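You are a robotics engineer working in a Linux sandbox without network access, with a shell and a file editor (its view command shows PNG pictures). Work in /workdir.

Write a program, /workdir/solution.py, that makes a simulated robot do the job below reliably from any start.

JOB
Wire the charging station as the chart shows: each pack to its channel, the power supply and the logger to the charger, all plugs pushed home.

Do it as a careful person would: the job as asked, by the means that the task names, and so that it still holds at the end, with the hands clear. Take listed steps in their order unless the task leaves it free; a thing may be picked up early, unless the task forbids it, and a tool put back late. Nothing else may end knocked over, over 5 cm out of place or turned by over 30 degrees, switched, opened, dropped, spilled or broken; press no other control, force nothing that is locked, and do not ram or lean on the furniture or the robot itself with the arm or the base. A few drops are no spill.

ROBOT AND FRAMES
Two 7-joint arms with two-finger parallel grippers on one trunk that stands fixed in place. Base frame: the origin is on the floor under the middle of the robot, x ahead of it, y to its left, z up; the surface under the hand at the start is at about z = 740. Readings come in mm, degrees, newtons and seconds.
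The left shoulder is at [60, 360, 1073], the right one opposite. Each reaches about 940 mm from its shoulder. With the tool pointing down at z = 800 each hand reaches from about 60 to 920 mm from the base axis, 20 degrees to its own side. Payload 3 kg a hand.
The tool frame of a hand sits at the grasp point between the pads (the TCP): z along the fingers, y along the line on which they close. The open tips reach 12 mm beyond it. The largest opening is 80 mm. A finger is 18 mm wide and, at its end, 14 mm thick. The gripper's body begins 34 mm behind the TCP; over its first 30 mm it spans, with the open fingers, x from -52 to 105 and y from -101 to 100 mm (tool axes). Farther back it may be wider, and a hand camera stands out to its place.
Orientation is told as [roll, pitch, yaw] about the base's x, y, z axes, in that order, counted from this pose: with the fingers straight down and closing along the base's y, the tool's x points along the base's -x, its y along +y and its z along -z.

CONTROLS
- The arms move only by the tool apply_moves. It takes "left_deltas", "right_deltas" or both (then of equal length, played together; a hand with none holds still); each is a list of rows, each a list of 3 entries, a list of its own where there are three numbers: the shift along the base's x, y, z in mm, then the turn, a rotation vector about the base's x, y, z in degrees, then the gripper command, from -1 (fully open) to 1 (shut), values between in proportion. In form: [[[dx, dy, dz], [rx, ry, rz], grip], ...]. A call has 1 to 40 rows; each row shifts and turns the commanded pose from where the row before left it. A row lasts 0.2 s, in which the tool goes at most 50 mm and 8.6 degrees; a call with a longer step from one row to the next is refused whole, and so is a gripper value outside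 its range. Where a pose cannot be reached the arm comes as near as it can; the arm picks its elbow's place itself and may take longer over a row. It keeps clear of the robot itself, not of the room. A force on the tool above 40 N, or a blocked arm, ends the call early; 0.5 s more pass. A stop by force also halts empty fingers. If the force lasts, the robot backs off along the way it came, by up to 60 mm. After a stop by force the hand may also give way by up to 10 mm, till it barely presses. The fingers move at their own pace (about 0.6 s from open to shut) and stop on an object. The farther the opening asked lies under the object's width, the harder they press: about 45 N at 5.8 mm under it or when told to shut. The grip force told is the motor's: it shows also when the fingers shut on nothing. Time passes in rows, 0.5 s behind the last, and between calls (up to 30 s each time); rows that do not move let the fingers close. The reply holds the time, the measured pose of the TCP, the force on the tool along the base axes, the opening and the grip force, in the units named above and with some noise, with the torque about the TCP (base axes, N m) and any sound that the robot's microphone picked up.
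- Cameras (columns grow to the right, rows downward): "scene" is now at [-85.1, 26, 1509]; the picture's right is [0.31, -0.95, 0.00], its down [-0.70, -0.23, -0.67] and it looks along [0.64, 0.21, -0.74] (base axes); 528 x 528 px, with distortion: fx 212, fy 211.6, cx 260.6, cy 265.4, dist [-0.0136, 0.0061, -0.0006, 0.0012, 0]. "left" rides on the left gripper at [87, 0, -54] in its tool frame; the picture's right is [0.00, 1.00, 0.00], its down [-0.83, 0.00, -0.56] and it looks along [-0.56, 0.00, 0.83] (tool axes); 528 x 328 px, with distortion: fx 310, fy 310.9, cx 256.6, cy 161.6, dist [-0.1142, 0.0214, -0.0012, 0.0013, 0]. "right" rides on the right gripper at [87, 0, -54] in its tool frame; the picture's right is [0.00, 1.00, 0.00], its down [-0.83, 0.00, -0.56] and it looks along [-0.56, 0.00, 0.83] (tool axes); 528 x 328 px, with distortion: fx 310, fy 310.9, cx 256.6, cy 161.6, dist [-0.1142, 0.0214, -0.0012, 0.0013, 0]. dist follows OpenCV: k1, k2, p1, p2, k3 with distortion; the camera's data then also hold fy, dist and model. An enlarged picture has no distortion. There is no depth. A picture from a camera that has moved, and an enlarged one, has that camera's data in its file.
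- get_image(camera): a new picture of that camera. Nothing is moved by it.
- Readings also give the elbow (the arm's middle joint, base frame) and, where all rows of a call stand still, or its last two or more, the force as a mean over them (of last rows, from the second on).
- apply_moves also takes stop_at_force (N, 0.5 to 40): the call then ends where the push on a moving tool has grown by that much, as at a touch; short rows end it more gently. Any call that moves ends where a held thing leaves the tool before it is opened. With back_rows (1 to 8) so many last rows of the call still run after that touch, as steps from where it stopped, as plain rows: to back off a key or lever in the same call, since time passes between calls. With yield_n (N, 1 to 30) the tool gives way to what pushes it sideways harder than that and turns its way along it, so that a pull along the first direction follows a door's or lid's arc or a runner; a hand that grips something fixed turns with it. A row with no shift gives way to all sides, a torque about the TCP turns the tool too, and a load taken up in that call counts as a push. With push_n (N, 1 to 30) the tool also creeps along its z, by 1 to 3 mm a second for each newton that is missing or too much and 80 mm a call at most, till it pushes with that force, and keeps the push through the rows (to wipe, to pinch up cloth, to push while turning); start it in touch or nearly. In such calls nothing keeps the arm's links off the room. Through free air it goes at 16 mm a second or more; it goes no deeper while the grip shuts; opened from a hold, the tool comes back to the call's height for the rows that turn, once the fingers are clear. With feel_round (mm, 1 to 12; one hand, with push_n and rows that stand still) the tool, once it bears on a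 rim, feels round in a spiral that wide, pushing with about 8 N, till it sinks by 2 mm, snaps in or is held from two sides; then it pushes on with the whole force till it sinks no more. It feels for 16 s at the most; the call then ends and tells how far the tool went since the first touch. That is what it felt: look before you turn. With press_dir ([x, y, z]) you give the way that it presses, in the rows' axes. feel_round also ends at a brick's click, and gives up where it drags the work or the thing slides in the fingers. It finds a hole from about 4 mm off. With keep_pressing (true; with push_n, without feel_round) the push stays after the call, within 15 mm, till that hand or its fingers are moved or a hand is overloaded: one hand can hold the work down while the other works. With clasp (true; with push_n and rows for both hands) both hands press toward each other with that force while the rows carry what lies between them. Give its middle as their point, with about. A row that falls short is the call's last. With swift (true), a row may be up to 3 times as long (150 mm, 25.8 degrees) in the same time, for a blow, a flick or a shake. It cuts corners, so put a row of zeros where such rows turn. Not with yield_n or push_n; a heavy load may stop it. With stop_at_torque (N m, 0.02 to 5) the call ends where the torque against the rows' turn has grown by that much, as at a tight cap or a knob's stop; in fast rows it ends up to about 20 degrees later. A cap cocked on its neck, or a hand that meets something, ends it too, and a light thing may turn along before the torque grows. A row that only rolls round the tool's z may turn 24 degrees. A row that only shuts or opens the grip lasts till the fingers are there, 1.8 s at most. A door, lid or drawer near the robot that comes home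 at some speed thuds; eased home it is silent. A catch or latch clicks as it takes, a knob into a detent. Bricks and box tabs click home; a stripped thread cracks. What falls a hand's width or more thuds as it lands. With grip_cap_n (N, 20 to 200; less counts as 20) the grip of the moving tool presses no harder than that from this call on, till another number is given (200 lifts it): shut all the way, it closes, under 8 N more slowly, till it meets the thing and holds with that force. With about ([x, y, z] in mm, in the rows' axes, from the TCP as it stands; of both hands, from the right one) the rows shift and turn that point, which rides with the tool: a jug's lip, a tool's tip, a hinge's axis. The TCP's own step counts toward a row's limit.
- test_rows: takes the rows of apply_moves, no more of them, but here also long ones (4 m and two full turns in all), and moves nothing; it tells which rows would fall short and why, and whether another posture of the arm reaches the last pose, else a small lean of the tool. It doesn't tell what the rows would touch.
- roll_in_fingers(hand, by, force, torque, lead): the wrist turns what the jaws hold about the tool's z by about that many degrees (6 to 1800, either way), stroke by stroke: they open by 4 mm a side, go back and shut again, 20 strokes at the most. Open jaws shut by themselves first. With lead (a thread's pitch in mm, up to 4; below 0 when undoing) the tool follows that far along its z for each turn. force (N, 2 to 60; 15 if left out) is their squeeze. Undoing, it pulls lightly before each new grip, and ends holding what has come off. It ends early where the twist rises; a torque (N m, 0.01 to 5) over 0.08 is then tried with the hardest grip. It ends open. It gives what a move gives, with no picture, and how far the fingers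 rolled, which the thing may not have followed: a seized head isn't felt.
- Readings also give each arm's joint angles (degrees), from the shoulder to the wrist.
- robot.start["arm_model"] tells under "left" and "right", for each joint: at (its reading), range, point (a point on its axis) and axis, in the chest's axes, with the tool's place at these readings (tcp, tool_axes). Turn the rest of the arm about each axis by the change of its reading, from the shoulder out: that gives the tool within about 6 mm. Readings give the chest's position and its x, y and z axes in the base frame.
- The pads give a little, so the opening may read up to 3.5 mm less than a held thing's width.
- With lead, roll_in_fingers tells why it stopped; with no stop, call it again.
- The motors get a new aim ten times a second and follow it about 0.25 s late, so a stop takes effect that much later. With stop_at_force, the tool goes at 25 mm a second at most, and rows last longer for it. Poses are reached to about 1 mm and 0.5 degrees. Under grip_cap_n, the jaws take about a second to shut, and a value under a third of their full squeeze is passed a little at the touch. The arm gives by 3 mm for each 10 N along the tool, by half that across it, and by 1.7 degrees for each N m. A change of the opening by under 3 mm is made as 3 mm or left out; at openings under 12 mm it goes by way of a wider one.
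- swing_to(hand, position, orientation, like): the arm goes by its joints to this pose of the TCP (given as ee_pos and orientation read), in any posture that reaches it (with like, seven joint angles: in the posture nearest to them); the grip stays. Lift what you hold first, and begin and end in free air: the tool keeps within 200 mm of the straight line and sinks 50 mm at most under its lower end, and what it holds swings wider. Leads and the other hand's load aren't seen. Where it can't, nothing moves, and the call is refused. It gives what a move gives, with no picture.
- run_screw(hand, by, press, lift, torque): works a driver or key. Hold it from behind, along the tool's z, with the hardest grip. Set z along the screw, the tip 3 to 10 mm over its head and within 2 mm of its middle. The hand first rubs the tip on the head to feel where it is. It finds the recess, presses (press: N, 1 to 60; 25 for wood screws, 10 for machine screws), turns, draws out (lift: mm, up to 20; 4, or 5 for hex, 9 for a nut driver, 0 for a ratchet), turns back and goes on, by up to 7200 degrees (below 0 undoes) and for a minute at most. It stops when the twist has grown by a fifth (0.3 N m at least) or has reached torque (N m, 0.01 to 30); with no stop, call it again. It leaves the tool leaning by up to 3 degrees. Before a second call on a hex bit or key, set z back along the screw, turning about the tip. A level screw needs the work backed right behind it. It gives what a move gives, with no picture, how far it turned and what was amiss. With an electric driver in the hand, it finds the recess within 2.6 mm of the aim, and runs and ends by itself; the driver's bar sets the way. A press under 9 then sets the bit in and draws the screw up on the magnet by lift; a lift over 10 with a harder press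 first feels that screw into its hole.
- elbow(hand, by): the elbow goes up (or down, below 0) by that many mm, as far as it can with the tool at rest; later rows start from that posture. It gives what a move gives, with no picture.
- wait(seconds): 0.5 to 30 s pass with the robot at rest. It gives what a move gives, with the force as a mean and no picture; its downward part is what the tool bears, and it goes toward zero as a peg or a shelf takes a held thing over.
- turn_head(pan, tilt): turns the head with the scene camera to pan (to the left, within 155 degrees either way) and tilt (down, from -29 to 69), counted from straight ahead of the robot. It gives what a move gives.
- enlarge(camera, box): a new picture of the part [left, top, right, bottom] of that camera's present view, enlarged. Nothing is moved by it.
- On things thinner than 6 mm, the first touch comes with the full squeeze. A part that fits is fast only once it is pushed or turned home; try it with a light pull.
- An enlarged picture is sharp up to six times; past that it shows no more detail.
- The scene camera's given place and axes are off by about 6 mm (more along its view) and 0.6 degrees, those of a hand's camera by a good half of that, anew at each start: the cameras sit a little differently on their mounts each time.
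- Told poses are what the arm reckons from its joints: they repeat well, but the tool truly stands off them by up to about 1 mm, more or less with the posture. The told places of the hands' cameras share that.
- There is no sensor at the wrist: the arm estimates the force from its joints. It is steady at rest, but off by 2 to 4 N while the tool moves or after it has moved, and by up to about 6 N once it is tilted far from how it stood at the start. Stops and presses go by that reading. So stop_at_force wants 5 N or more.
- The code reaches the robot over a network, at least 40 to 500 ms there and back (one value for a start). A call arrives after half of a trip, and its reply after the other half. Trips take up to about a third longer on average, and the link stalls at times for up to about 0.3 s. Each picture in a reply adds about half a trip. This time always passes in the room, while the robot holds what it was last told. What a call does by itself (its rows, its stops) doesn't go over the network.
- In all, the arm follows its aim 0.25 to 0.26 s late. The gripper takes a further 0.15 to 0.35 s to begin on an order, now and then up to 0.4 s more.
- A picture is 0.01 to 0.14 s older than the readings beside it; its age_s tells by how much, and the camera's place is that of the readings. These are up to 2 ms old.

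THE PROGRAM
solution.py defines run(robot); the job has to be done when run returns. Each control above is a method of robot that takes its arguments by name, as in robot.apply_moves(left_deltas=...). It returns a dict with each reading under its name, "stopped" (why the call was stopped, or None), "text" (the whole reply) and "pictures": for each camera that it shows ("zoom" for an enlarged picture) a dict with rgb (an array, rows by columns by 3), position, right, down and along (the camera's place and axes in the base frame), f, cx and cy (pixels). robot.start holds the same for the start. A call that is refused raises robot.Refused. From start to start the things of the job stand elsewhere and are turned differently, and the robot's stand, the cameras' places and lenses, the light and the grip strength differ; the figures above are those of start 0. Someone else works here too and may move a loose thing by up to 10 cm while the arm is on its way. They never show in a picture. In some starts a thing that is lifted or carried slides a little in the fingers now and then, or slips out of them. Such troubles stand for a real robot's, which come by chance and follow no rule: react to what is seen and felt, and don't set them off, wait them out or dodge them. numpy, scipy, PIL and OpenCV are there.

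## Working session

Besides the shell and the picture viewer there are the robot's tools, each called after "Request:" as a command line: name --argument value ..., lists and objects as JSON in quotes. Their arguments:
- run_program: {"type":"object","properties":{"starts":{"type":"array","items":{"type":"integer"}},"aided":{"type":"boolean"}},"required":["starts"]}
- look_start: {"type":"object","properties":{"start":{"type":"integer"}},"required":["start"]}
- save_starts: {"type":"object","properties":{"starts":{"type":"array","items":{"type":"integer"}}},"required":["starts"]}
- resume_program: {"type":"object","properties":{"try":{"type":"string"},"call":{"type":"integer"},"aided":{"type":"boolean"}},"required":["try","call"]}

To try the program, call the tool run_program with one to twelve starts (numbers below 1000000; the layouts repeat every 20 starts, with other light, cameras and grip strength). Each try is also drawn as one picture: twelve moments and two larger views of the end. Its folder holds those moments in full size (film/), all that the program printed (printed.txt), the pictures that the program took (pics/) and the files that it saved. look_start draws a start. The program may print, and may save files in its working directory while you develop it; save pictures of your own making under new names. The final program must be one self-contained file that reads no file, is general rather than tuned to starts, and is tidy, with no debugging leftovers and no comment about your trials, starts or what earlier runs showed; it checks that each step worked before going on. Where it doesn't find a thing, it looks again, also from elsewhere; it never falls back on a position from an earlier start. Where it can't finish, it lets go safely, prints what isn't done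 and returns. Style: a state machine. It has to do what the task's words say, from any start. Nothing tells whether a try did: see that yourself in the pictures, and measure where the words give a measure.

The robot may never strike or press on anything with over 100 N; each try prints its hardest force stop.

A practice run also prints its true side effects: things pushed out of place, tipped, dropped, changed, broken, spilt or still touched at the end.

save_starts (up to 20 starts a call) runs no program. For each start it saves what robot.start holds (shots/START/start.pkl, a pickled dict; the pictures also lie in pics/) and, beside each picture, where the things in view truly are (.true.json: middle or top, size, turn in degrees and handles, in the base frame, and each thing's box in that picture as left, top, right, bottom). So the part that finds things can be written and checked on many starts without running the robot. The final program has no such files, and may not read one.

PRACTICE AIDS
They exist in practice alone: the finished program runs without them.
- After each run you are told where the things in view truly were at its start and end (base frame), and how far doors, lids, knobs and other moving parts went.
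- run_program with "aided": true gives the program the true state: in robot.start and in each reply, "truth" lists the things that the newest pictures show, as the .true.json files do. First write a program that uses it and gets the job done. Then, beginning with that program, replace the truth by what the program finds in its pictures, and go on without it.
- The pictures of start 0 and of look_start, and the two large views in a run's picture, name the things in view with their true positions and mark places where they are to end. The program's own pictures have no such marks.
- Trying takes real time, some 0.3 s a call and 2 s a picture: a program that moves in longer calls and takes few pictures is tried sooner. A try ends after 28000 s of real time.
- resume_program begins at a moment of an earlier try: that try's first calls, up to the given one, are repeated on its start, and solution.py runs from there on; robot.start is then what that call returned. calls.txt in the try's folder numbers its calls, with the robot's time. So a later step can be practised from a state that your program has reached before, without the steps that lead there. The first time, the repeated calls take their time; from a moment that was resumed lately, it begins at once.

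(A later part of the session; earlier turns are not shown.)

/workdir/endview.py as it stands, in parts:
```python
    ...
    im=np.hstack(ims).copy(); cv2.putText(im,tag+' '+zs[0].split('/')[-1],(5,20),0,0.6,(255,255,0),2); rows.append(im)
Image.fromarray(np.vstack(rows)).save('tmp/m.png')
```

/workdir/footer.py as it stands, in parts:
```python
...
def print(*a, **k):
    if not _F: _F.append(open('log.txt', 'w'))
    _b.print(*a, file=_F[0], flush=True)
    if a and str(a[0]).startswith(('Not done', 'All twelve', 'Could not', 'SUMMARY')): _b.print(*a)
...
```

```bash
cd /workdir && cat src/c_leads.py
```

```text
# --------------------------------------------------------------------------
# Seeing plugs and cords
# --------------------------------------------------------------------------
STRIDE = 4.0


def distance_to(mask):
    return cv2.distanceTransform((~mask).astype(np.uint8), cv2.DIST_L2, 5)


def colour_classes(rgb, on_wood, blur):
    """Share of each lead colour in each pixel, judged against the wood around it."""
    rgb = np.maximum(cv2.GaussianBlur(np.asarray(rgb, np.float32), (0, 0), 0.5), 0) + 3
    r, g, b = np.moveaxis(rgb, -1, 0)
    redness, yellowness = 1 - g / r, 1 - b / g
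    wood = on_wood & (yellowness > 0.13) & (yellowness < 0.5) & (redness > 0) & (redness < 0.27) & (r > 35)
    typical = np.median(rgb[wood], 0) if wood.sum() > 50 else np.array([130.0, 110.0, 75.0])
    wood = (wood & (b / r < 1.12 * typical[2] / typical[0])).astype(np.float32)
    local = ((cv2.GaussianBlur(rgb * wood[..., None], (0, 0), blur) + 0.01 * typical)
             / (cv2.GaussianBlur(wood, (0, 0), blur) + 0.01)[..., None])
    light = r / local[..., 0]
    black = ramp(light, 0.55, 0.25)
    yellow = ramp(yellowness - 1 + typical[2] / typical[1], 0.12, 0.36) * ramp(redness, 0.55, 0.42) * ramp(light, 0.3, 0.45)
    red = ramp(redness, 0.28, 0.55) * ramp(yellowness, 0.7, 0.5) * ramp(light, 0.15, 0.3)
    white = ramp(b / r * local[..., 0] / local[..., 2], 1.06, 1.28) * ramp(light, 0.45, 0.7)
    return {'yellow': yellow, 'red': red, 'white': white, 'black': black * (1 - red)}


def bar_surface(rear, front, width, height, squareness, spacing):
    """Middles and outward area vectors of patches that cover a rounded bar along x."""
    half = np.array([front - rear, width, height]) / 2
    middles, areas = [], []
    for axis, side in itertools.product(range(3), (-1, 1)):
        ticks = [[side] if k == axis else np.linspace(-1, 1, max(2, round(2 * half[k] / spacing)) + 1) for k in range(3)]
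        p = np.stack(np.meshgrid(*ticks, indexing='ij'), -1).squeeze(axis)
        section = (abs(p[..., 1]) ** squareness + abs(p[..., 2]) ** squareness) ** (1 / squareness)
        p = half * p / ((abs(p[..., 0]) ** 20 + section ** 20) ** (1 / 20))[..., None]
        middle = (p[1:, 1:] + p[:-1, :-1] + p[1:, :-1] + p[:-1, 1:]).reshape(-1, 3) / 4
        area = np.cross(p[1:, 1:] - p[:-1, :-1], p[1:, :-1] - p[:-1, 1:]).reshape(-1, 3) / 2
        middles.append(middle + [(rear + front) / 2, 0, 0])
        areas.append(area * np.sign((area * middle).sum(1))[:, None])
    return np.vstack(middles), np.vstack(areas)


def plug_parts(kind, spacing):
    """Surfaces of a plug as (colour, weight, middles, areas); the body comes first."""
    rear, shoulder, tip, width = PLUG_SIZE[kind]
    parts = [(kind, 1.0, (rear, shoulder, width, PLUG_HEIGHT, 2 if kind == 'black' else 14)),
             ('black', 1.0, (rear - RELIEF, rear, 7, 7, 2)),
             (CORD_COLOUR[kind], 1.5, (rear - RELIEF - 12, rear - RELIEF, 4, 4, 2))]
    if kind == 'yellow':
        parts.append((kind, 0.6, (shoulder, tip, 14, 7, 14)))
    return [(colour, weight, *bar_surface(*bar, spacing)) for colour, weight, bar in parts]


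def cover(view, field, middles, areas, places, axes):
    """Sum of a field over the outline of a surface, for many poses; and the outline's area."""
    points = middles @ axes.transpose(0, 2, 1) + places[:, None]
    sight = view.camera.pos - points
    distance = norm(sight)
    facing = np.maximum((areas @ axes.transpose(0, 2, 1) * sight).sum(-1), 0) / distance
    facing *= (norm(view.camera.pos - places.mean(0)) / distance) ** 2
    return (sample(field, view.project(points)) * facing).sum(1), facing.sum(1)


def match_plug(view, fields, parts, rows):
    """Evidence for a plug at poses given as rows of (x, y, z, yaw, pitch, roll), and the most that it could be."""
    axes = Rotation.from_euler('ZYX', rows[:, 3:], degrees=True).as_matrix()
    return sum(weight * np.array(cover(view, fields[colour], middles, areas, rows[:, :3], axes))
               for colour, weight, middles, areas in parts)


def climb(score, start, steps, rounds):
    """Maximise a function of many parameter rows at once, by ever finer patterns."""
    best, steps = np.array(start, float), np.array(steps, float)
    pattern = grid(*[(0, -1, 1) if step else [0] for step in steps])
    for _ in range(rounds):
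        for _ in range(8):
            values = score(best + pattern * steps)
            if values.argmax() == 0:
                break
            best = best + pattern[values.argmax()] * steps
        steps /= 2
    return best, values.max()


class TableMap:
    """The table top as seen from one place, laid out flat and sorted into colours."""

    def __init__(self, views, x_range, y_range, step, bulky=False):
        self.camera, self.step = views[0].camera, step
        self.corner = np.array([x_range[1], y_range[1], CORD_RADIUS])
        points = plane_points(self.corner, [0, -1, 0], [-1, 0, 0], (0, np.ptp(y_range)), (0, np.ptp(x_range)), step)
        margins = np.array([view.margin(points) for view in views])
        self.rgb = np.choose(margins.argmax(0)[..., None], [view.colours(points) for view in views])
        x, y = points[..., 0], points[..., 1]
        seen = margins.max(0) > 1
        station = (x > -7.5) & (abs(y) < 345)
        table = seen & ~station & (x > TABLE_FRONT) & (y < TABLE_LEFT)
        self.classes = colour_classes(self.rgb, table, 10 / step)
        foreign = np.where(table, sum(self.classes.values()) + (self.rgb[..., 1] > self.rgb[..., 0] + 15) > 0.3, ~station)
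        foreign |= distance_to(foreign) * step < 1.5
        self.bulky = table & (distance_to((distance_to(~foreign) * step > 21) & ~station | bulky) * step < 28) & foreign
        table &= ~self.bulky
        seen &= ~(self.bulky & (y < 0) & (x > TABLE_FRONT + 30))
        for colour, where in (('yellow', seen & (x < 2)), ('red', seen & (x < 2)), ('white', table), ('black', table)):
            self.classes[colour] = self.classes[colour] * where
        self.bare = table * np.clip(1 - sum(self.classes.values()), 0, 1)
        self.station = station

    def project(self, points):
        sight = np.asarray(points, float) - self.camera.pos
        flat = self.camera.pos[:2] + sight[..., :2] * ((CORD_RADIUS - self.camera.pos[2]) / sight[..., 2])[..., None]
        return (self.corner[:2] - flat)[..., ::-1] / self.step

    def place(self, uv, z):
        """The point at height z that shows at a pixel."""
        flat = self.corner[:2] - np.asarray(uv, float)[..., ::-1] * self.step
        share = (self.camera.pos[2] - np.asarray(z, float)) / (self.camera.pos[2] - CORD_RADIUS)
        xy = self.camera.pos[:2] + (flat - self.camera.pos[:2]) * share[..., None]
        return np.concatenate([xy, np.broadcast_to(z, xy.shape[:-1])[..., None]], -1)

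    def outline(self, points, grow=0.0):
        mask = np.zeros(self.bare.shape, np.uint8)
        cv2.fillConvexPoly(mask, cv2.convexHull(np.round(self.project(points)).astype(np.int32)), 1)
        size = 2 * int(grow / self.step) + 1
        return cv2.dilate(mask, np.ones((size, size), np.uint8)) > 0

    def fields(self, kind, spacing, taken=None):
        """Evidence for and against each part of a plug of this kind, pixel by pixel."""
        fields = {}
        for colour in {kind, 'black', CORD_COLOUR[kind]}:
            others = sum(share for name, share in self.classes.items() if name != colour)
            field = self.classes[colour] - self.bare - 0.25 * others
            if taken is not None:
                field = np.where(taken, -0.5, field)
            fields[colour] = cv2.GaussianBlur(field.astype(np.float32), (0, 0), 0.45 * spacing / self.step)
        return fields

    def fit_plug(self, kind, fields, spacing, starts):
        """Best pose of a plug lying flat, from rows of (x, y, heading); with the share that shows."""
        parts = plug_parts(kind, spacing)

        def match(rows):
            return match_plug(self, fields, parts, np.insert(rows, [2, 3, 3], [PLUG_HEIGHT / 2, 0, 0], 1))

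        values = match(starts)[0]
        first = starts[values.argmax()]
        other = abs(wrap(starts[:, 2] - first[2])) > 50
        seeds = [first] + ([starts[other][values[other].argmax()]] if other.any() else [])
        best, _ = max((climb(lambda rows: match(rows)[0], seed, (2, 2, 8), 4) for seed in seeds), key=lambda result: result[1])
        return level_pose([best[0], best[1], PLUG_HEIGHT / 2, wrap(best[2])]), np.divide(*match(best[None]))[0]

    def find_plugs(self, kind, known):
        """All loose plugs of a kind as (pose, quality), the clearest first.

        Where a plug is known to have lain, a part of it showing is enough.
        """
        taken = np.zeros(self.bare.shape, bool)
        found = []
        for _ in range(14):
            blobs = cv2.GaussianBlur((self.classes[kind] * ~taken).astype(np.float32), (0, 0), 6 / self.step)
            if blobs.max() < 0.42:
                break
            x, y, _ = self.place(np.unravel_index(blobs.argmax(), blobs.shape)[::-1], PLUG_HEIGHT / 2)
            starts = np.array([(*((x, y, 0) + turn(heading) @ (along, across, 0))[:2], heading)
                               for heading, along, across in grid(range(0, 360, 20), (-2, 4, 10), (-3, 0, 3))])
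            pose, quality = self.fit_plug(kind, self.fields(kind, 3.0, taken), 3.0, starts)
            if quality > 0.3:
                found.append((pose, quality))
                taken |= self.outline(pose(plug_corners(kind)))
            else:
                taken |= self.outline(grid((x - 4, x + 4), (y - 4, y + 4), [PLUG_HEIGHT / 2]))
        for old in known:
            if all(norm(pose.pos - old.pos) > 13 for pose, _ in found):
                starts = [*old.pos[:2], old.yaw] + grid(*[range(-9, 10, 3)] * 2, (-15, 0, 15))
                pose, quality = self.fit_plug(kind, self.fields(kind, 3.0), 3.0, starts)
                if quality > 0.15 and all(norm(other.pos - pose.pos) > 13 for other, _ in found):
                    found.append((pose, quality))
        return sorted(found, key=lambda plug: -plug[1])

    def centre_on_cord(self, kind, pose):
        """The sideways shift that brings a hand's pose over the nearest cord of this kind, or None."""
        across = np.arange(-7, 7.1, 0.5)
        flat = Pose([*pose.pos[:2], CORD_RADIUS + 0.5], turn(pose.yaw))
        share = sample(self.classes[CORD_COLOUR[kind]], self.project(flat(grid(range(-4, 5), across, [0]))))
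        profile = ndimage.gaussian_filter1d(share.reshape(9, -1).mean(0), 3)
        best = np.argmax(profile - 0.04 * abs(across))
        return across[best] * flat.axes[:, 1] if profile[best] > 0.35 else None

    def follow_cord(self, kind, poses, taken=None):
        """Follow the cord from the first of these plugs; taken is the pixel path of another cord of that colour.

        Returns the best pixel path of a cord's length, and (cost, pixel path) of a cord to each other plug.
        """
        own = self.classes[CORD_COLOUR[kind]].astype(np.float32)
        if taken is not None:
            line = cv2.polylines(np.zeros(own.shape, np.uint8), [np.round(taken).astype(np.int32)], False, 1)
            own = own * ramp(distance_to(line > 0) * self.step, CORD_RADIUS, CORD_RADIUS + 1.5)
        own = cv2.GaussianBlur(own, (0, 0), 1.0 / self.step)
        toll = (1 - ramp(own, 0.1, 0.85)) * (0.45 + 1.3 * (self.bare + self.station))
        tails = np.array([pose([[PLUG_SIZE[kind][0] - RELIEF - back, 0, 0] for back in (2, 8)]) for pose in poses])
        droop = tails[:, 0, 2] - PLUG_HEIGHT / 2
        tails = self.project(tails)
        outward = np.arctan2(*(tails[:, 1] - tails[:, 0]).T[::-1])
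        bends = np.radians([-32, -20, -12, -6, -2.5, 0, 2.5, 6, 12, 20, 32])
        starts = grid((-2, 0, 2), (-2, 0, 2), (-0.25, 0, 0.25))
        uv, angle, cost = tails[0, 0] + starts[:, :2] / self.step, outward[0] + starts[:, 2], 0.1 * norm(starts)
        history, best = [(uv, None)], [(np.inf, 0, 0)] * len(poses)
        for n in range(1, int((CORD_LENGTH + droop[0] + droop.max() + 50) / STRIDE)):
            parent = np.repeat(np.arange(len(cost)), len(bends))
            bend = np.tile(bends, len(cost))
            angle = angle[parent] + bend
            uv = uv[parent] + STRIDE / self.step * np.c_[np.cos(angle), np.sin(angle)]
            cost = cost[parent] + 0.45 + sample(toll - 0.45, uv) + 9 * bend ** 2
            order = np.argsort(cost)
            cells = np.round(np.c_[uv[order] * self.step / 2.5, angle[order] / 0.2]).astype(np.int64)
            keep = order[np.sort(np.unique(cells @ [1 << 40, 1 << 20, 1], return_index=True)[1])[:600]]
            uv, angle, cost = uv[keep], angle[keep], cost[keep]
            history.append((uv, parent[keep]))
            for k in range(1, len(poses)):
                excess = (n + 1) * STRIDE - CORD_LENGTH - droop[0] - droop[k]
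                total = (cost + (excess / (18 + 0.25 * (droop[0] + droop[k]))) ** 2
                         + 0.35 * self.step * norm(uv - tails[k, 0]) + 3 * (1 + np.cos(angle - outward[k])))
                best[k] = min(best[k], (total.min(), n, total.argmin()))

        def path(n, i):
            points = []
            for places, parents in history[n::-1]:
                points.append(places[i])
                i = None if parents is None else parents[i]
            return np.array(points[::-1])

        return path(int(CORD_LENGTH / STRIDE), 0), [(total, path(n, i)) for total, n, i in best[1:]]


def plug_corners(kind):
    rear, shoulder, tip, width = PLUG_SIZE[kind]
    return np.vstack([grid((rear, shoulder), (-width / 2, width / 2), (-PLUG_HEIGHT / 2, PLUG_HEIGHT / 2)),
                      grid([tip], (1.5 - width / 2, width / 2 - 1.5), (-3, 3))])


def locate_plug(maps, kind, old, sight):
    """The pose of a plug in close views, or None. It may be propped up, hang by its cord or lie on its side.

    old: where it would be if it lay flat, as seen along sight. The last view is the one from the hand's way down.
    """
    parts, corners = plug_parts(kind, 2.5), plug_corners(kind)
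    fields = [near.fields(kind, 2.5) for near in maps]

    def match(rows):
        return sum(match_plug(near, field, parts, rows) for near, field in zip(maps, fields))

    def score(rows):
        lowest = rows[:, 2] + (Rotation.from_euler('ZYX', rows[:, 3:], degrees=True).as_matrix()[:, 2] @ corners.T).min(1)
        return match(rows)[0] - 12 * np.minimum(lowest, 0) ** 2 - 0.4 * abs(rows[:, 4]) - 0.15 * abs(rows[:, 5])

    starts = np.array([[*(old([along, across, 0]) + rise * sight / sight[2]), old.yaw + yaw, pitch, roll]
                       for along, across, rise, yaw, pitch, roll in grid(
                           (-5, 0, 5), (-4, 0, 4), (0, 4, 9, 15, 22, 30), (-24, -12, 0, 12, 24), (-15, 0, 20, 40),
                           [0] if kind == 'black' else (0, 90))])
    best, _ = climb(score, starts[score(starts).argmax()], (2, 2, 2, 6, 8, 0 if kind == 'black' else 16), 3)
    if best[2] < PLUG_HEIGHT / 2 + 3.5 and abs(best[4]) < 9 and abs(best[5]) < 30:
        pose, quality = maps[-1].fit_plug(kind, fields[-1], 2.5, best[None, [0, 1, 3]])
    else:
        pose, quality = Pose(best[:3], turn(best[3], best[4])), np.divide(*match(best[None]))[0]
    astray = norm(np.cross(pose.pos - old.pos, sight / norm(sight)))
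    return pose if quality > 0.3 and astray < 9 and abs(wrap(pose.yaw - old.yaw)) < 35 else None


def gauge_plug(view, kind, expected):
    """Pose in the hand's frame of the plug between the fingers, and how clearly its outline shows."""
    rgb = np.maximum(cv2.GaussianBlur(view.rgb.astype(np.float32), (0, 0), 1.0), 0) + 3
    r, g, b = np.moveaxis(rgb, -1, 0)
    if kind == 'yellow':
        share = ramp(1 - b / g, 0.27, 0.42) * ramp(g / r, 0.45, 0.58) * ramp(g / r, 1.15, 1.0)
        share *= ramp(g / np.percentile(g[share >= min(share.max(), 0.9)], 70), 0.35, 0.6)
    elif kind == 'white':
        wood = np.median((b / r)[:len(rgb) // 6])
        share = ramp(b / r / wood, 1.2, 1.42) * ramp(g / np.percentile(g, 80), 0.3, 0.5)
    else:
        share = ramp(np.log(r / np.percentile(r, 85)), -0.7, -1.5)
    scale = view.f[0] / norm(view.camera.pos - expected.pos)
    best = np.array([*expected.pos, expected.pitch])
    prior = best.copy()
    for blur, steps in ((1.3, (1.5, 0.5, 1, 4)), (0.5, (0.6, 0.3, 0.4, 1.5))):
        parts = plug_parts(kind, 1.5 * blur)[:2]
        field = -2.5 * blur * scale ** 2 * ndimage.gaussian_laplace(share, blur * scale)

        def edge_length(rows):
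            axes = np.array([turn(0, pitch) for pitch in rows[:, 3]])
            return sum(cover(view, field, middles, areas, rows[:, :3], axes)[0] * (1 if colour == kind else -1)
                       for colour, _, middles, areas in parts)

        def score(rows):
            return edge_length(rows) - (((rows - prior) / (4, 1, 4, 10)) ** 2).sum(1)

        if blur > 1:
            starts = prior + grid(range(-6, 7, 3), [0], range(-8, 9, 2), range(-24, 25, 6))
            best = starts[score(starts).argmax()]
        best, _ = climb(score, best, steps, 3)
    return Pose(best[:3], turn(0, best[3])), edge_length(best[None])[0]
```

```bash
cd /workdir && cat src/d_model.py && cat replay.py && cat footer.py
```

```text
# --------------------------------------------------------------------------
# What lies on the table
# --------------------------------------------------------------------------
class Plug:
    """One end of a lead."""

    def __init__(self, kind):
        self.kind = kind
        self.mate = None
        self.rivals = {}        # for plugs that it may have been taken for, the log odds that it was not
        self.pose = None        # where it was last seen or left
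        self.seen = False
        self.handled = False    # its lead was moved since the last survey
        self.socket = None      # the socket that it sits in
        self.goal = None        # the socket that it is meant for
        self.firm = False       # it has snapped in and is not suspected of having come out
        self.pressed = False    # no lead was moved since it was last pushed home
        self.cord = None        # points along its cord, from this end on
        self.whole = False      # the cord could be followed to the mate
        self.doubt = 0.0        # how little of its cord shows where it should begin
        self.under = {}         # for each other plug, how much its cord weighs on this one's
        self.threading = {}     # for each other plug, the signed count of its cord's crossings over this one's
        self.beneath = set()    # plugs whose cords run over this plug
        self.tries = []         # grasps that were tried on it
        self.reseats = 0
        self.made_room_for = None

    @property
    def waiting(self):
        """It was taken out for the sake of another plug, which has yet to have its turn."""
        other = self.made_room_for
        return other is not None and other.socket is None and len(other.tries) < 3

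    @property
    def tail(self):
        return self.pose([PLUG_SIZE[self.kind][0] - RELIEF, 0, 0])

    @property
    def sweep_z(self):
        """The height at which fingertips just pass over it."""
        return self.pose(plug_corners(self.kind))[:, 2].max() + SWEEP_Z - PLUG_HEIGHT


class Way(enum.Enum):
    """Ways to take a plug."""
    PLUG_IN = 'by its body, to plug it in'
    SHIFT = 'by its body, to lay it down in a better place'
    PULL = 'by its cord, to draw it into the open'
    DRAG = 'with shut fingertips on its top, to draw it into the open'
    PRESS = 'by its body, to press it home again'
    UNPLUG = 'by its body, to take it out of its socket'


def join(first, second):
    first.mate, second.mate = second, first


def pairings(a, b):
    """The leads of two plugs as they are thought to be, and as they would be if the two were taken for each other."""
    return ((a, a.mate), (b, b.mate)), ((a, b.mate), (b, a.mate))


def exchange_mates(a, b):
    for lead in pairings(a, b)[1]:
        join(*lead)


def surprise(plug, pose):
    """How unlikely it is that a plug has got to a pose since it was last seen or left."""
    if plug.pose is None:
        return 0.0
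    moved = norm(pose.pos - plug.pose.pos)
    return np.interp(moved, (0, 5, 40, 150, 600), (0, 0.5, 8, 12, 20)) * (0.4 if plug.handled else 1)


def trace_links(table, kind, poses):
    """The cords from plugs at these poses: a stretch from each, and the (cost, pixel path) between each two."""
    stretches, paths = [], {}
    for i, pose in enumerate(poses):
        others = [j for j in range(len(poses)) if j != i]
        stretch, results = table.follow_cord(kind, [pose] + [poses[j] for j in others])
        stretches.append(stretch)
        paths.update({(i, j): result for j, result in zip(others, results)})
    for i, j in itertools.combinations(range(len(poses)), 2):
        cost, path = paths[i, j]
        if paths[j, i][0] < cost:
            cost, path = paths[j, i][0], paths[j, i][1][::-1]
        paths[i, j], paths[j, i] = (cost, path), (cost, path[::-1])
    return stretches, paths


def match_plugs(table, plugs):
    """Tell which of the plugs in view is which, by their cords and by where they last were."""
    kind = plugs[0].kind
    loose = [plug for plug in plugs if plug.socket is None]
    found = table.find_plugs(kind, [plug.pose for plug in loose if plug.pose])[:min(len(loose) + 2, 9)] if loose else []
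    seated = [plug for plug in plugs if plug.socket is not None]
    poses = [pose for pose, _ in found] + [plug.pose for plug in seated]
    stretches, paths = trace_links(table, kind, poses)
    absent = len(poses)
    link = np.full((absent + 1, absent + 1), 40.0)
    for (i, j), (cost, _) in paths.items():
        link[i, j] = min(cost, 40) + 0.01 * norm(poses[i].pos - poses[j].pos)
    choices = list(range(len(found))) + [absent] * max(len(loose) - len(found), 0)
    orders = np.array(list(itertools.permutations(choices, len(loose))), int)
    index = {plug: orders[:, n] for n, plug in enumerate(loose)}
    index.update({plug: np.full(len(orders), len(found) + n) for n, plug in enumerate(seated)})
    total = sum(link[index[plug], index[plug.mate]] for plug in plugs) / 2
    for plug in loose:
        costs = [surprise(plug, pose) + 40 * (1 - quality) for pose, quality in found]
        total = total + np.array(costs + [40.0] * (len(seated) + 1))[index[plug]]
    chosen = {plug: index[plug][total.argmin()] for plug in plugs}
    shown = {plug: poses[i] for plug, i in chosen.items() if i != absent}
    settle_mates(table, shown, lambda a, b: link[chosen[a], chosen[b]])
    for plug, i in chosen.items():
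        plug.seen = plug in shown
        cost, path = paths.get((i, chosen[plug.mate]), (np.inf, None))
        plug.whole = cost < 38
        plug.cord = path if plug.whole else stretches[i][:36] if plug.seen else None
        if plug.seen:
            plug.pose, plug.handled = poses[i], False
            plug.doubt = 1 - sample(table.classes[CORD_COLOUR[kind]], stretches[i][2:12]).mean() + 0.2 * (not plug.whole)
    for plug in plugs:
        if plug.mate.seen and not plug.seen:
            guess_from_cord(table, plug, stretches[chosen[plug.mate]])


def length_misfit(table, kind, leads):
    """How badly two cords between these pairs of poses fit their true length, if they may share no stretch."""
    def follow(first, last, taken=None):
        cost, path = table.follow_cord(kind, [first, last], taken)[1][0]
        along = STRIDE * np.arange(len(path))
        points = table.place(path, np.maximum(hanging_height(first, along), hanging_height(last, along[::-1])))
        points[[0, -1]] = [end([PLUG_SIZE[kind][0] - RELIEF + 3, 0, 0]) for end in (first, last)]
        return 0.3 * cost + 2.5 * np.log1p(((norm(np.diff(points, axis=0)).sum() - CORD_LENGTH) / 4) ** 2), path

    misfits = []
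    for one, other in (leads, leads[::-1]):
        misfit, path = follow(*other, follow(*one[::-1])[1])
        misfits.append(misfit + follow(*one, path)[0])
    return min(misfits)


def settle_mates(table, shown, link):
    """Let two leads exchange ends if their cords show that they were mixed up.

    Two plugs that neither their places nor their cords tell apart for sure become rivals.
    From then on their cords are measured each time that they lie anew.
    """
    for a, b in itertools.permutations(shown, 2):
        now, other = ([link(*lead) for lead in leads] for leads in pairings(a, b))
        if b is not a.mate and max(other) < 17 and sum(other) < sum(now) - 9:
            exchange_mates(a, b)
    stirred = {plug for plug, pose in shown.items() if plug.handled or not plug.pose or surprise(plug, pose) > 1}
    for a, b in itertools.combinations(shown, 2):
        ends = {a, b, a.mate, b.mate}
        now, other = (sum(link(*lead) for lead in leads) for leads in pairings(a, b))
        if b is a.mate or other > now + 9:
            a.rivals.pop(b, None)
            continue
        by_place = sum(surprise(p, shown[q]) - surprise(p, shown[p]) for p, q in ((a, b), (b, a)))
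        if a.socket is None and b.socket is None and {a, b} & stirred and by_place < 9:
            limit = abs(a.rivals.get(b, np.inf))
            a.rivals[b] = np.clip(by_place, -limit, limit)
        if a.rivals.get(b, np.inf) < 25 and ends & stirred and ends <= set(shown):
            misfits = [length_misfit(table, a.kind, [(shown[p], shown[q]) for p, q in leads]) for leads in pairings(a, b)]
            odds = a.rivals[b] + np.clip(other - now + misfits[1] - misfits[0], -8, 8)
            if odds < 0:
                exchange_mates(a, b)
            a.rivals[b] = abs(odds)


def guess_from_cord(table, plug, path):
    """Put a plug that does not show at the end of the cord that comes from its mate."""
    inner, tail = table.place(path[[-4, -1]], PLUG_HEIGHT / 2)
    plug.pose = Pose(tail, turn(np.degrees(np.arctan2(*(tail - inner)[1::-1])))) @ Pose([24, 0, 0], np.eye(3))
    plug.cord, plug.mate.cord = path[::-1], path
    plug.whole = plug.mate.whole = plug.handled = True


def sort_layers(table, plugs):
    """Where two cords cross, tell from the colour there which of them lies on top.

    A crossing weighs the more, the nearer it is to the two plugs.
    """
    for plug, other in itertools.permutations(plugs, 2):
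        plug.under[other] = plug.threading[other] = 0
        if other is plug.mate or plug.cord is None or other.cord is None:
            continue
        apart = norm(plug.cord[:, None] - other.cord) * table.step
        runs, count = ndimage.label(ndimage.binary_dilation(apart.min(1) < 2.9))
        shown = [sample(table.classes[CORD_COLOUR[end.kind]], plug.cord) * (apart.min(1) < 2.9) for end in (other, plug)]
        mine, theirs = STRIDE * np.arange(len(plug.cord)), STRIDE * apart.argmin(1)
        weight = (0.35 + 0.65 * ramp(mine, 260, 100)) * (0.6 + ramp(theirs, 150, 30) * (other.socket is None))
        signs = np.r_[crossings(*(table.place(end.cord, 0.0) for end in (plug, other))), 0]
        for run in (runs == n for n in range(1, count + 1)):
            lead = (shown[0] - shown[1])[run & (apart.min(1) < 2.9)]
            covered = ramp(lead.max() + lead.min(), -0.3, 0.3)
            plug.under[other] = max(plug.under[other], covered * weight[run].max())
            plug.threading[other] += covered * signs[run].sum()


def hanging_height(end, along):
    """Height of a cord at some distance from the plug at this pose."""
    span = 35 if end.pos[2] < SOCKET_Z / 2 else 230
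    return CORD_RADIUS + (end.pos[2] - CORD_RADIUS) * np.cos(np.pi / 2 * ramp(along, 0, span)) ** 2


def raise_cords(table, plugs):
    """Turn the cords' pixel paths into points, lifted where they leave a plug or climb over one."""
    lying = [plug for plug in plugs if plug.seen and plug.socket is None]
    for plug in plugs:
        plug.beneath = set()
    for plug in plugs:
        if plug.cord is None:
            continue
        path = plug.cord
        along = STRIDE * np.arange(len(path))
        z = np.maximum(hanging_height(plug.pose, along), hanging_height(plug.mate.pose, along[::-1]) if plug.whole else 0)
        shows = sample(table.classes[CORD_COLOUR[plug.kind]], path) > 0.5
        for under in lying:
            rear, shoulder, _, width = PLUG_SIZE[under.kind]
            x, y, _ = under.pose.inverse()(table.place(path, np.maximum(z, PLUG_HEIGHT + CORD_RADIUS))).T
            over = shows & (x > rear) & (x < shoulder + 3) & (abs(y) < width / 2)
            if under in (plug, plug.mate):
                over &= (along if under is plug else along[::-1]) > 40
            if over.sum() >= 2:
                under.beneath.add(plug)
                gap = abs(along[:, None] - along[over]).min(1)
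                z = np.maximum(z, CORD_RADIUS + PLUG_HEIGHT * np.cos(np.pi / 2 * ramp(gap, 0, 55)) ** 2)
        plug.cord = table.place(path, z)


class Obstacles:
    """What is on the table around one plug: solid things as heights on a grid of 1 mm, cords as points."""
    CORNER = np.array([-400, -540])

    def __init__(self, table, plugs, around):
        self.z = np.zeros((560, 1080), np.float32)
        rows = [np.zeros((0, 5))]
        for plug in plugs:
            if plug.cord is not None:
                along = STRIDE * np.arange(len(plug.cord))
                ends = [(plug, along), (plug.mate, along[::-1])][:1 + plug.whole]
                rows.append(np.c_[plug.cord, np.min([arc + 999 * (end.socket is None) for end, arc in ends], 0),
                                  np.min([arc + 999 * (end is not around) for end, arc in ends], 0)])
            if plug.cord is not None and plug is not around:
                rear = PLUG_SIZE[plug.kind][0]
                self.add_solid(plug.pose(plug_corners(plug.kind)), plug.pose.pos[2] + PLUG_HEIGHT / 2)
                self.add_solid(plug.pose(grid((rear, rear - RELIEF), (-3, 3), [0])), plug.pose.pos[2] + 3.5)
        rows = np.vstack(rows)
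        self.cords = rows[:, :3]
        self.play = rows[:, 3]      # length of cord to the nearest plug that sits in a socket
        self.own = rows[:, 4]       # length of cord to the plug itself
        self.loops = [plug for plug in plugs if plug.whole and None not in (plug.socket, plug.mate.socket)]
        self.lying = [plug for plug in plugs if plug.pose and plug.socket is None and plug not in (around, around.mate)]
        for front, middle, half, top in STATION_BLOCKS:
            self.add_solid(grid((front, 150), (middle - half, middle + half), [0]), top)
        places = table.place(np.argwhere(table.bulky)[:, ::-1], 10.0)
        cells = self.cells(places[places[:, 1] < 0])
        self.z[cells] = np.maximum(self.z[cells], 30)
        self.tight, self.loose = (cv2.dilate(self.z, cv2.getStructuringElement(cv2.MORPH_ELLIPSE, (n, n))) for n in (3, 9))
        taken = self.z > 0
        taken[self.cells(self.cords[self.own > 140])] = True
        self.room = distance_to(taken)

    def cells(self, points):
        index = np.round(points[..., :2] - self.CORNER).astype(int)
        return np.clip(index[..., 0], 0, len(self.z) - 1), np.clip(index[..., 1], 0, self.z.shape[1] - 1)

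    def add_solid(self, corners, top):
        mask = np.zeros(self.z.shape, np.uint8)
        cv2.fillConvexPoly(mask, cv2.convexHull(np.stack(self.cells(corners)[::-1], -1).astype(np.int32)), 1)
        np.maximum(self.z, mask * np.float32(top), out=self.z)

    def clearance(self, pose, opening):
        """How far a hand must be raised to clear the solid things, and how narrowly it then passes them."""
        tips, rest = (pose(points) for points in hand_underside(opening))
        at_tips, at_rest = self.cells(tips), self.cells(rest)
        rise = max(0, (self.tight[at_tips] + 0.3 - tips[:, 2]).max(), (self.tight[at_rest] + 2 - rest[:, 2]).max())
        graze = (max(0, (self.loose[at_tips] - tips[:, 2]).max() - rise)
                 + max(0, (self.loose[at_rest] + 4 - rest[:, 2]).max() - rise))
        return rise, min(graze, 14.0)

    def cords_around(self, pose, chosen):
        """The chosen cord points near a hand: how far ahead and to the left of its fingertips, how high, and their play."""
        x, y, z = ((self.cords - pose([0, 0, -FINGER_TIP]) * [1, 1, 0]) @ turn(pose.yaw)).T
        near = chosen & (np.hypot(x, y) < 70)
        return x[near], y[near], z[near], self.play[near]

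    def cords_beside(self, pose, chosen):
        """Sideways offset, height and play of the chosen cord points that lie abreast of the fingers."""
        x, y, z, play = self.cords_around(pose, chosen)
        abreast = (x < 11.5) & (x > z * np.tan(np.radians(pose.pitch)) - 11.5)
        return y[abreast], z[abreast], play[abreast]


@functools.lru_cache(None)
def hand_underside(opening):
    """Points of the fingertips with the gap between them, and of the rest of the hand."""
    inner = opening / 2
    tips = grid(np.linspace(-9, 9, 7), np.linspace(0, inner + FINGER, 11), [-FINGER_TIP])
    rest = np.vstack([grid((-10, -5, 0, 5, 10), [inner + y], [z]) for y, z in ((14, 5), (17, 9), (20, 13), (23, 18), (26, 22))]
                     + [grid([-9], inner + np.array([0, 7, 14]), (0, 12, 24)),
                        grid((-22, 22), np.linspace(0, 101, 14), [34]), grid((-31, 31), np.linspace(0, 101, 14), [50]),
                        grid((30, 52), (0, 16), [46]), grid((-105, -97, -80), (0, 8, 16), [48])])
    return [np.vstack([points, points * [1, -1, 1]]) for points in (tips, rest)]


"""Replay a logged run through the solution that made it (kept in the run folder), up to a call; gives the Job."""
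import pickle,types,os,glob,numpy as np
class Stop(BaseException): pass
class Fake:
    replay=True
    class Refused(Exception): pass
    def __init__(s,d,upto): s.start,s.log=pickle.load(open(d+'/log.pkl','rb')); s.n=0; s.upto=upto
    def __getattr__(s,name):
        def call(**kw):
            if s.n>=min(s.upto,len(s.log)): raise Stop
            nm,k,r=s.log[s.n]; s.n+=1
            assert nm==name,(s.n,nm,name)
            if isinstance(r,str): raise s.Refused(r)
            return r
        return call


# ======================= development harness =======================
import pickle, time as _time
np.set_printoptions(precision=1, suppress=True, linewidth=200)
_LOG = []
import builtins as _b
_F = []
def print(*a, **k):
    if not _F: _F.append(open('log.txt', 'w'))
    _b.print(*a, file=_F[0], flush=True)
    if a and str(a[0]).startswith(('Not done', 'All twelve', 'Could not', 'SUMMARY')): _b.print(*a)
_N = [0]
class _Proxy:
    def __init__(s, robot): s._r = robot; s.start = robot.start; s.Refused = robot.Refused; s.n = 0; s.truth = []
    def __getattr__(s, name):
        def call(**kw):
            s.n += 1
            if s.n > 1300: raise RuntimeError('call limit')
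            try: r = getattr(s._r, name)(**kw)
            except s._r.Refused as e:
                print('   REFUSED', e); raise
            if 'pictures' in r and r['pictures']: s.truth = r.get('truth', [])
            if name == 'elbow':
                h = kw['hand']; print(f'   c{s.n} t{r["t"]} ELBOW', kw, r[h + '_elbow'], r[h + '_ee_pos'], 'J', r[h + '_joint angles'], r['stopped'], [x for x in r['text'].split('\n') if not x.startswith(('t:', 'left_', 'right_', 'chest', 'head'))])
            if name == 'apply_moves':
                h = 'left' if 'left_deltas' in kw else 'right'; arm = _JOB[0].arms[h == 'right']; p = arm.frame.inverse() @ Pose(r[h + '_ee_pos'], turn(*r[h + '_orientation'][::-1]))
                extra = [x for x in r['text'].split('\n') if not x.startswith(('t:', 'left_', 'right_', 'chest', 'head')) and 'joints allow' not in x]
                print(f'   c{s.n} t{r["t"]} {h[0]} n{len(kw[h + "_deltas"])}', p.pos, 'y%.0f p%.1f' % (p.yaw, p.pitch), 'w', r[h + '_width'], 'F', r[h + '_wrist_force'], 'J', ' '.join('%.0f' % j for j in r[h + '_joint angles']), {k: v for k, v in kw.items() if 'deltas' not in k and k != 'press_dir'} or '', (r['stopped'] or '')[:90], extra or '')
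            return r
        return call
_JOB = [None]
_STATES = {}
def _pp(p): return p and (p.pos, p.axes)
def _save(name, im, q=88):
    cv2.imwrite(name + '.jpg', np.ascontiguousarray(np.clip(im, 0, 255).astype(np.uint8)[:, :, ::-1]), [cv2.IMWRITE_JPEG_QUALITY, q])
def _im(x, gain=1): return np.ascontiguousarray(np.clip(x * gain, 0, 255).astype(np.uint8))
def _poly(im, uv, c, closed=False): cv2.polylines(im, [np.round(uv).astype(np.int32)], closed, c, 1)
def _hull(im, uv, c): cv2.polylines(im, [cv2.convexHull(np.round(uv).astype(np.int32))], True, c, 1)
def _name(p): n = _JOB[0].plugs.index(p); return f'{n // 2}{"ab"[n % 2]}'
def _tag(): return 'd%03d' % _JOB[0].link.robot.n
def _wrap_state(name):
    f = getattr(Job, name)
    def g(self):
        t = _time.process_time()
        print(f'{name.upper()} @c{self.link.robot.n}')
        try: return f(self)
        finally:
            if name == 'choose': _draw_choice(self)
            if name == 'calibrate': print('   frames', [(a.frame.pos, round(a.frame.yaw, 2), a.mount and a.mount.pos) for a in self.arms])
            if _time.process_time() - t > 6: print('   cpu %.1f' % (_time.process_time() - t))
    setattr(Job, name, g)
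def _draw_choice(job):
    if job.table is None: return
    T = job.table; im = _im(T.rgb); g = job.grasp
    if g and g.way is Way.PRESS and g.plug.firm: return print(f'    -> - {g.plug.kind} SECURE goal {g.plug.goal} {g.arm.side} cost 0')
    _STATES[job.link.robot.n] = dict(plugs=[dict(kind=p.kind, pose=_pp(p.pose), seen=p.seen, socket=p.socket, goal=p.goal, whole=p.whole, handled=p.handled, mate=job.plugs.index(p.mate)) for p in job.plugs], frame=_pp(job.frame), mount=_pp(job.mount), arms=[(_pp(a.frame), _pp(a.mount)) for a in job.arms], cam=T.camera.pos)
    cols = [(0, 0, 255), (0, 200, 255), (255, 0, 255), (0, 160, 0), (120, 60, 255), (0, 255, 0)]
    for n, lead in enumerate((a, b) for a, b in itertools.combinations(job.plugs, 2) if a.mate is b):
        for m, p in enumerate(lead):
            if p.seen:
                _hull(im, T.project(p.pose(plug_corners(p.kind))), cols[n])
                u = T.project(p.pose([30, 0, 0]) if p.socket is None else p.pose([-30, 12, -25])); cv2.putText(im, _name(p) + ('C' if bool(p.beneath) else ''), (int(u[0]) - 8, int(u[1])), 0, 0.4, cols[n], 1)
            if p.cord is not None and (m == 0 or not p.whole): _poly(im, T.project(p.cord), cols[n])
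    g = job.grasp
    print('   ', ' '.join(f'{n // 2}{"ab"[n % 2]}:' + (f'S{p.socket}' + '?' * (not p.firm) if p.socket is not None else '(%.0f,%.0f,%.0f)' % (*p.pose.pos[:2], p.pose.yaw) if p.seen else 'UNSEEN') + '!' * (not p.whole) + 'C' * bool(p.beneath) + ('' if job.plugs[n ^ 1] is p.mate else '=' + _name(p.mate)) for n, p in enumerate(job.plugs)))
    if g and (g.way is Way.UNPLUG or not all(p.firm for p in job.plugs)):
        n = job.plugs.index(g.plug)
        print(f'    -> {n // 2}{"ab"[n % 2]} {g.plug.kind} {g.way.name} goal {g.plug.goal} {g.arm.side} cost %.1f' % g.cost, g.pose.pos, 'yaw %.0f tilt %.0f open %.0f' % (g.pose.yaw, -g.pose.pitch, g.opening), g.end.pos if g.end else '', 'SLIDE' * (g.slide is not None), 'ENTRY %s' % g.entry if g.entry is not None else '')
        for s in (-1, 1): _hull(im, T.project(g.pose(grid((-9, 9), (s * g.opening / 2, s * (g.opening / 2 + 14)), [-12]))), (255, 255, 255))
        if g.entry is not None: _hull(im, T.project(g.pose.shifted(g.entry)(grid((-9, 9), (-14, 14), [-12]))), (255, 255, 0))
        if g.end: _poly(im, T.project([g.pose.pos * [1, 1, 0], g.end.pos * [1, 1, 0]]), (255, 255, 255))
    cv2.putText(im, _tag() + (' ' + g.way.name if g else ''), (5, 390), 0, 0.6, (255, 255, 0), 1)
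    _save(_tag() + '_survey', im)
for _s in State:
    if _s is not State.DONE: _wrap_state(_s.name.lower())
_gauge = gauge_plug
def gauge_plug(view, kind, expected):
    p, q = _gauge(view, kind, expected)
    job = _JOB[0]; im = _im(view.rgb.astype(np.float32), 1.4)
    for c, w, m, a in plug_parts(kind, 0.5)[:2]: _hull(im, view.project(p(m)), (0, 255, 255))
    w = job.grasp.arm.told_pose @ p
    T = [t for t in job.link.robot.truth if 'plug' in t['name'] and norm(np.array(t['centre']) - w.pos) < 15]
    print('    gauge', kind, 'exp', expected.pos, '%.1f' % expected.pitch, 'got', p.pos, '%.1f' % p.pitch, 'q %.1f' % q, *(('err', w.pos - T[0]['centre'], 'pitch %.1f' % w.pitch, T[0].get('tilt')) if T else ()))
    _save(_tag() + '_gauge', im); return p, q
_loc = locate_plug
def locate_plug(maps, kind, old, sight):
    p = _loc(maps, kind, old, sight); ims = []
    for m in maps:
        im = _im(m.rgb, 1.3); ims.append(im)
        _hull(im, m.project((p or old)(plug_corners(kind))), (0, 255, 255) if p else (255, 0, 255))
    _save(_tag() + '_near', np.hstack(ims))
    if p: print('    near', kind, p.pos, '%.0f' % p.yaw, 'shift', (p.pos - old.pos)[:2], '%.0f' % wrap(p.yaw - old.yaw), 'q 1', 'RAISED pitch %.0f z %.0f' % (p.pitch, p.pos[2]) if p.pos[2] != 6 else '')
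    return p
_fs = fit_station
def fit_station(views, frame, spread, pads=(), **kw):
    r = _fs(views, frame, spread, pads, **kw)
    print('    fit_station from', frame.pos, 'to', r[0].pos, '%.2f' % r[0].yaw, 'mount', r[1].pos, Rotation.from_matrix(r[1].axes).as_rotvec(degrees=True) * 10, 'pads', len(pads), 'sightings', [k for _, k, _ in r[2]])
    return r
def run(robot):
    _JOB[0] = job = Job(_Proxy(robot))
    try:
        _EXTRA(job) if '_EXTRA' in globals() else job.run()
    finally:
        pickle.dump(_STATES, open('states.pkl', 'wb'))

_push = Job.push_home
def _push_home(self, seat):
    r = _push(self, seat); p = self.grasp.arm.pose
    print('    push', self.grasp.plug.kind, self.grasp.plug.goal, self.grasp.arm.side, 'OK' if r else 'FAILED', 'dev', p.pos - seat.pos)
    return r
Job.push_home = _push_home
_rank = rank_plugs
def rank_plugs(leads, pairs):
    r = _rank(leads, pairs); P = _JOB[0].plugs
    print('    rank', ' '.join(f'{P.index(p) // 2}{"ab"[P.index(p) % 2]}>{g[p]}:%.1f' % t for t, p, g in r[:6]))
    return r
```

```bash
cd /workdir && python3 - <<'E'
import cv2,numpy as np
d='runs/042_start198/pics/'
names=['057_zoom','233_zoom','251_zoom','271_zoom','289_zoom','304_zoom','311_zoom','326_zoom','341_zoom','355_zoom','370_zoom','392_zoom']
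ims=[]
for n in names:
    im=cv2.imread(d+n+'.png'); 
    print(n,im.shape)
    im=cv2.resize(im,(480,480))
    cv2.putText(im,n,(5,20),0,0.6,(0,255,255),2); ims.append(im)
m=np.vstack([np.hstack(ims[i:i+3]) for i in range(0,12,3)])
cv2.imwrite('tmp/m.png',m)
E
```

```text
057_zoom (528, 528, 3)
233_zoom (528, 528, 3)
251_zoom (528, 528, 3)
271_zoom (528, 528, 3)
289_zoom (528, 528, 3)
304_zoom (528, 528, 3)
311_zoom (528, 528, 3)
326_zoom (528, 528, 3)
341_zoom (528, 528, 3)
355_zoom (528, 528, 3)
370_zoom (528, 528, 3)
392_zoom (528, 528, 3)
```

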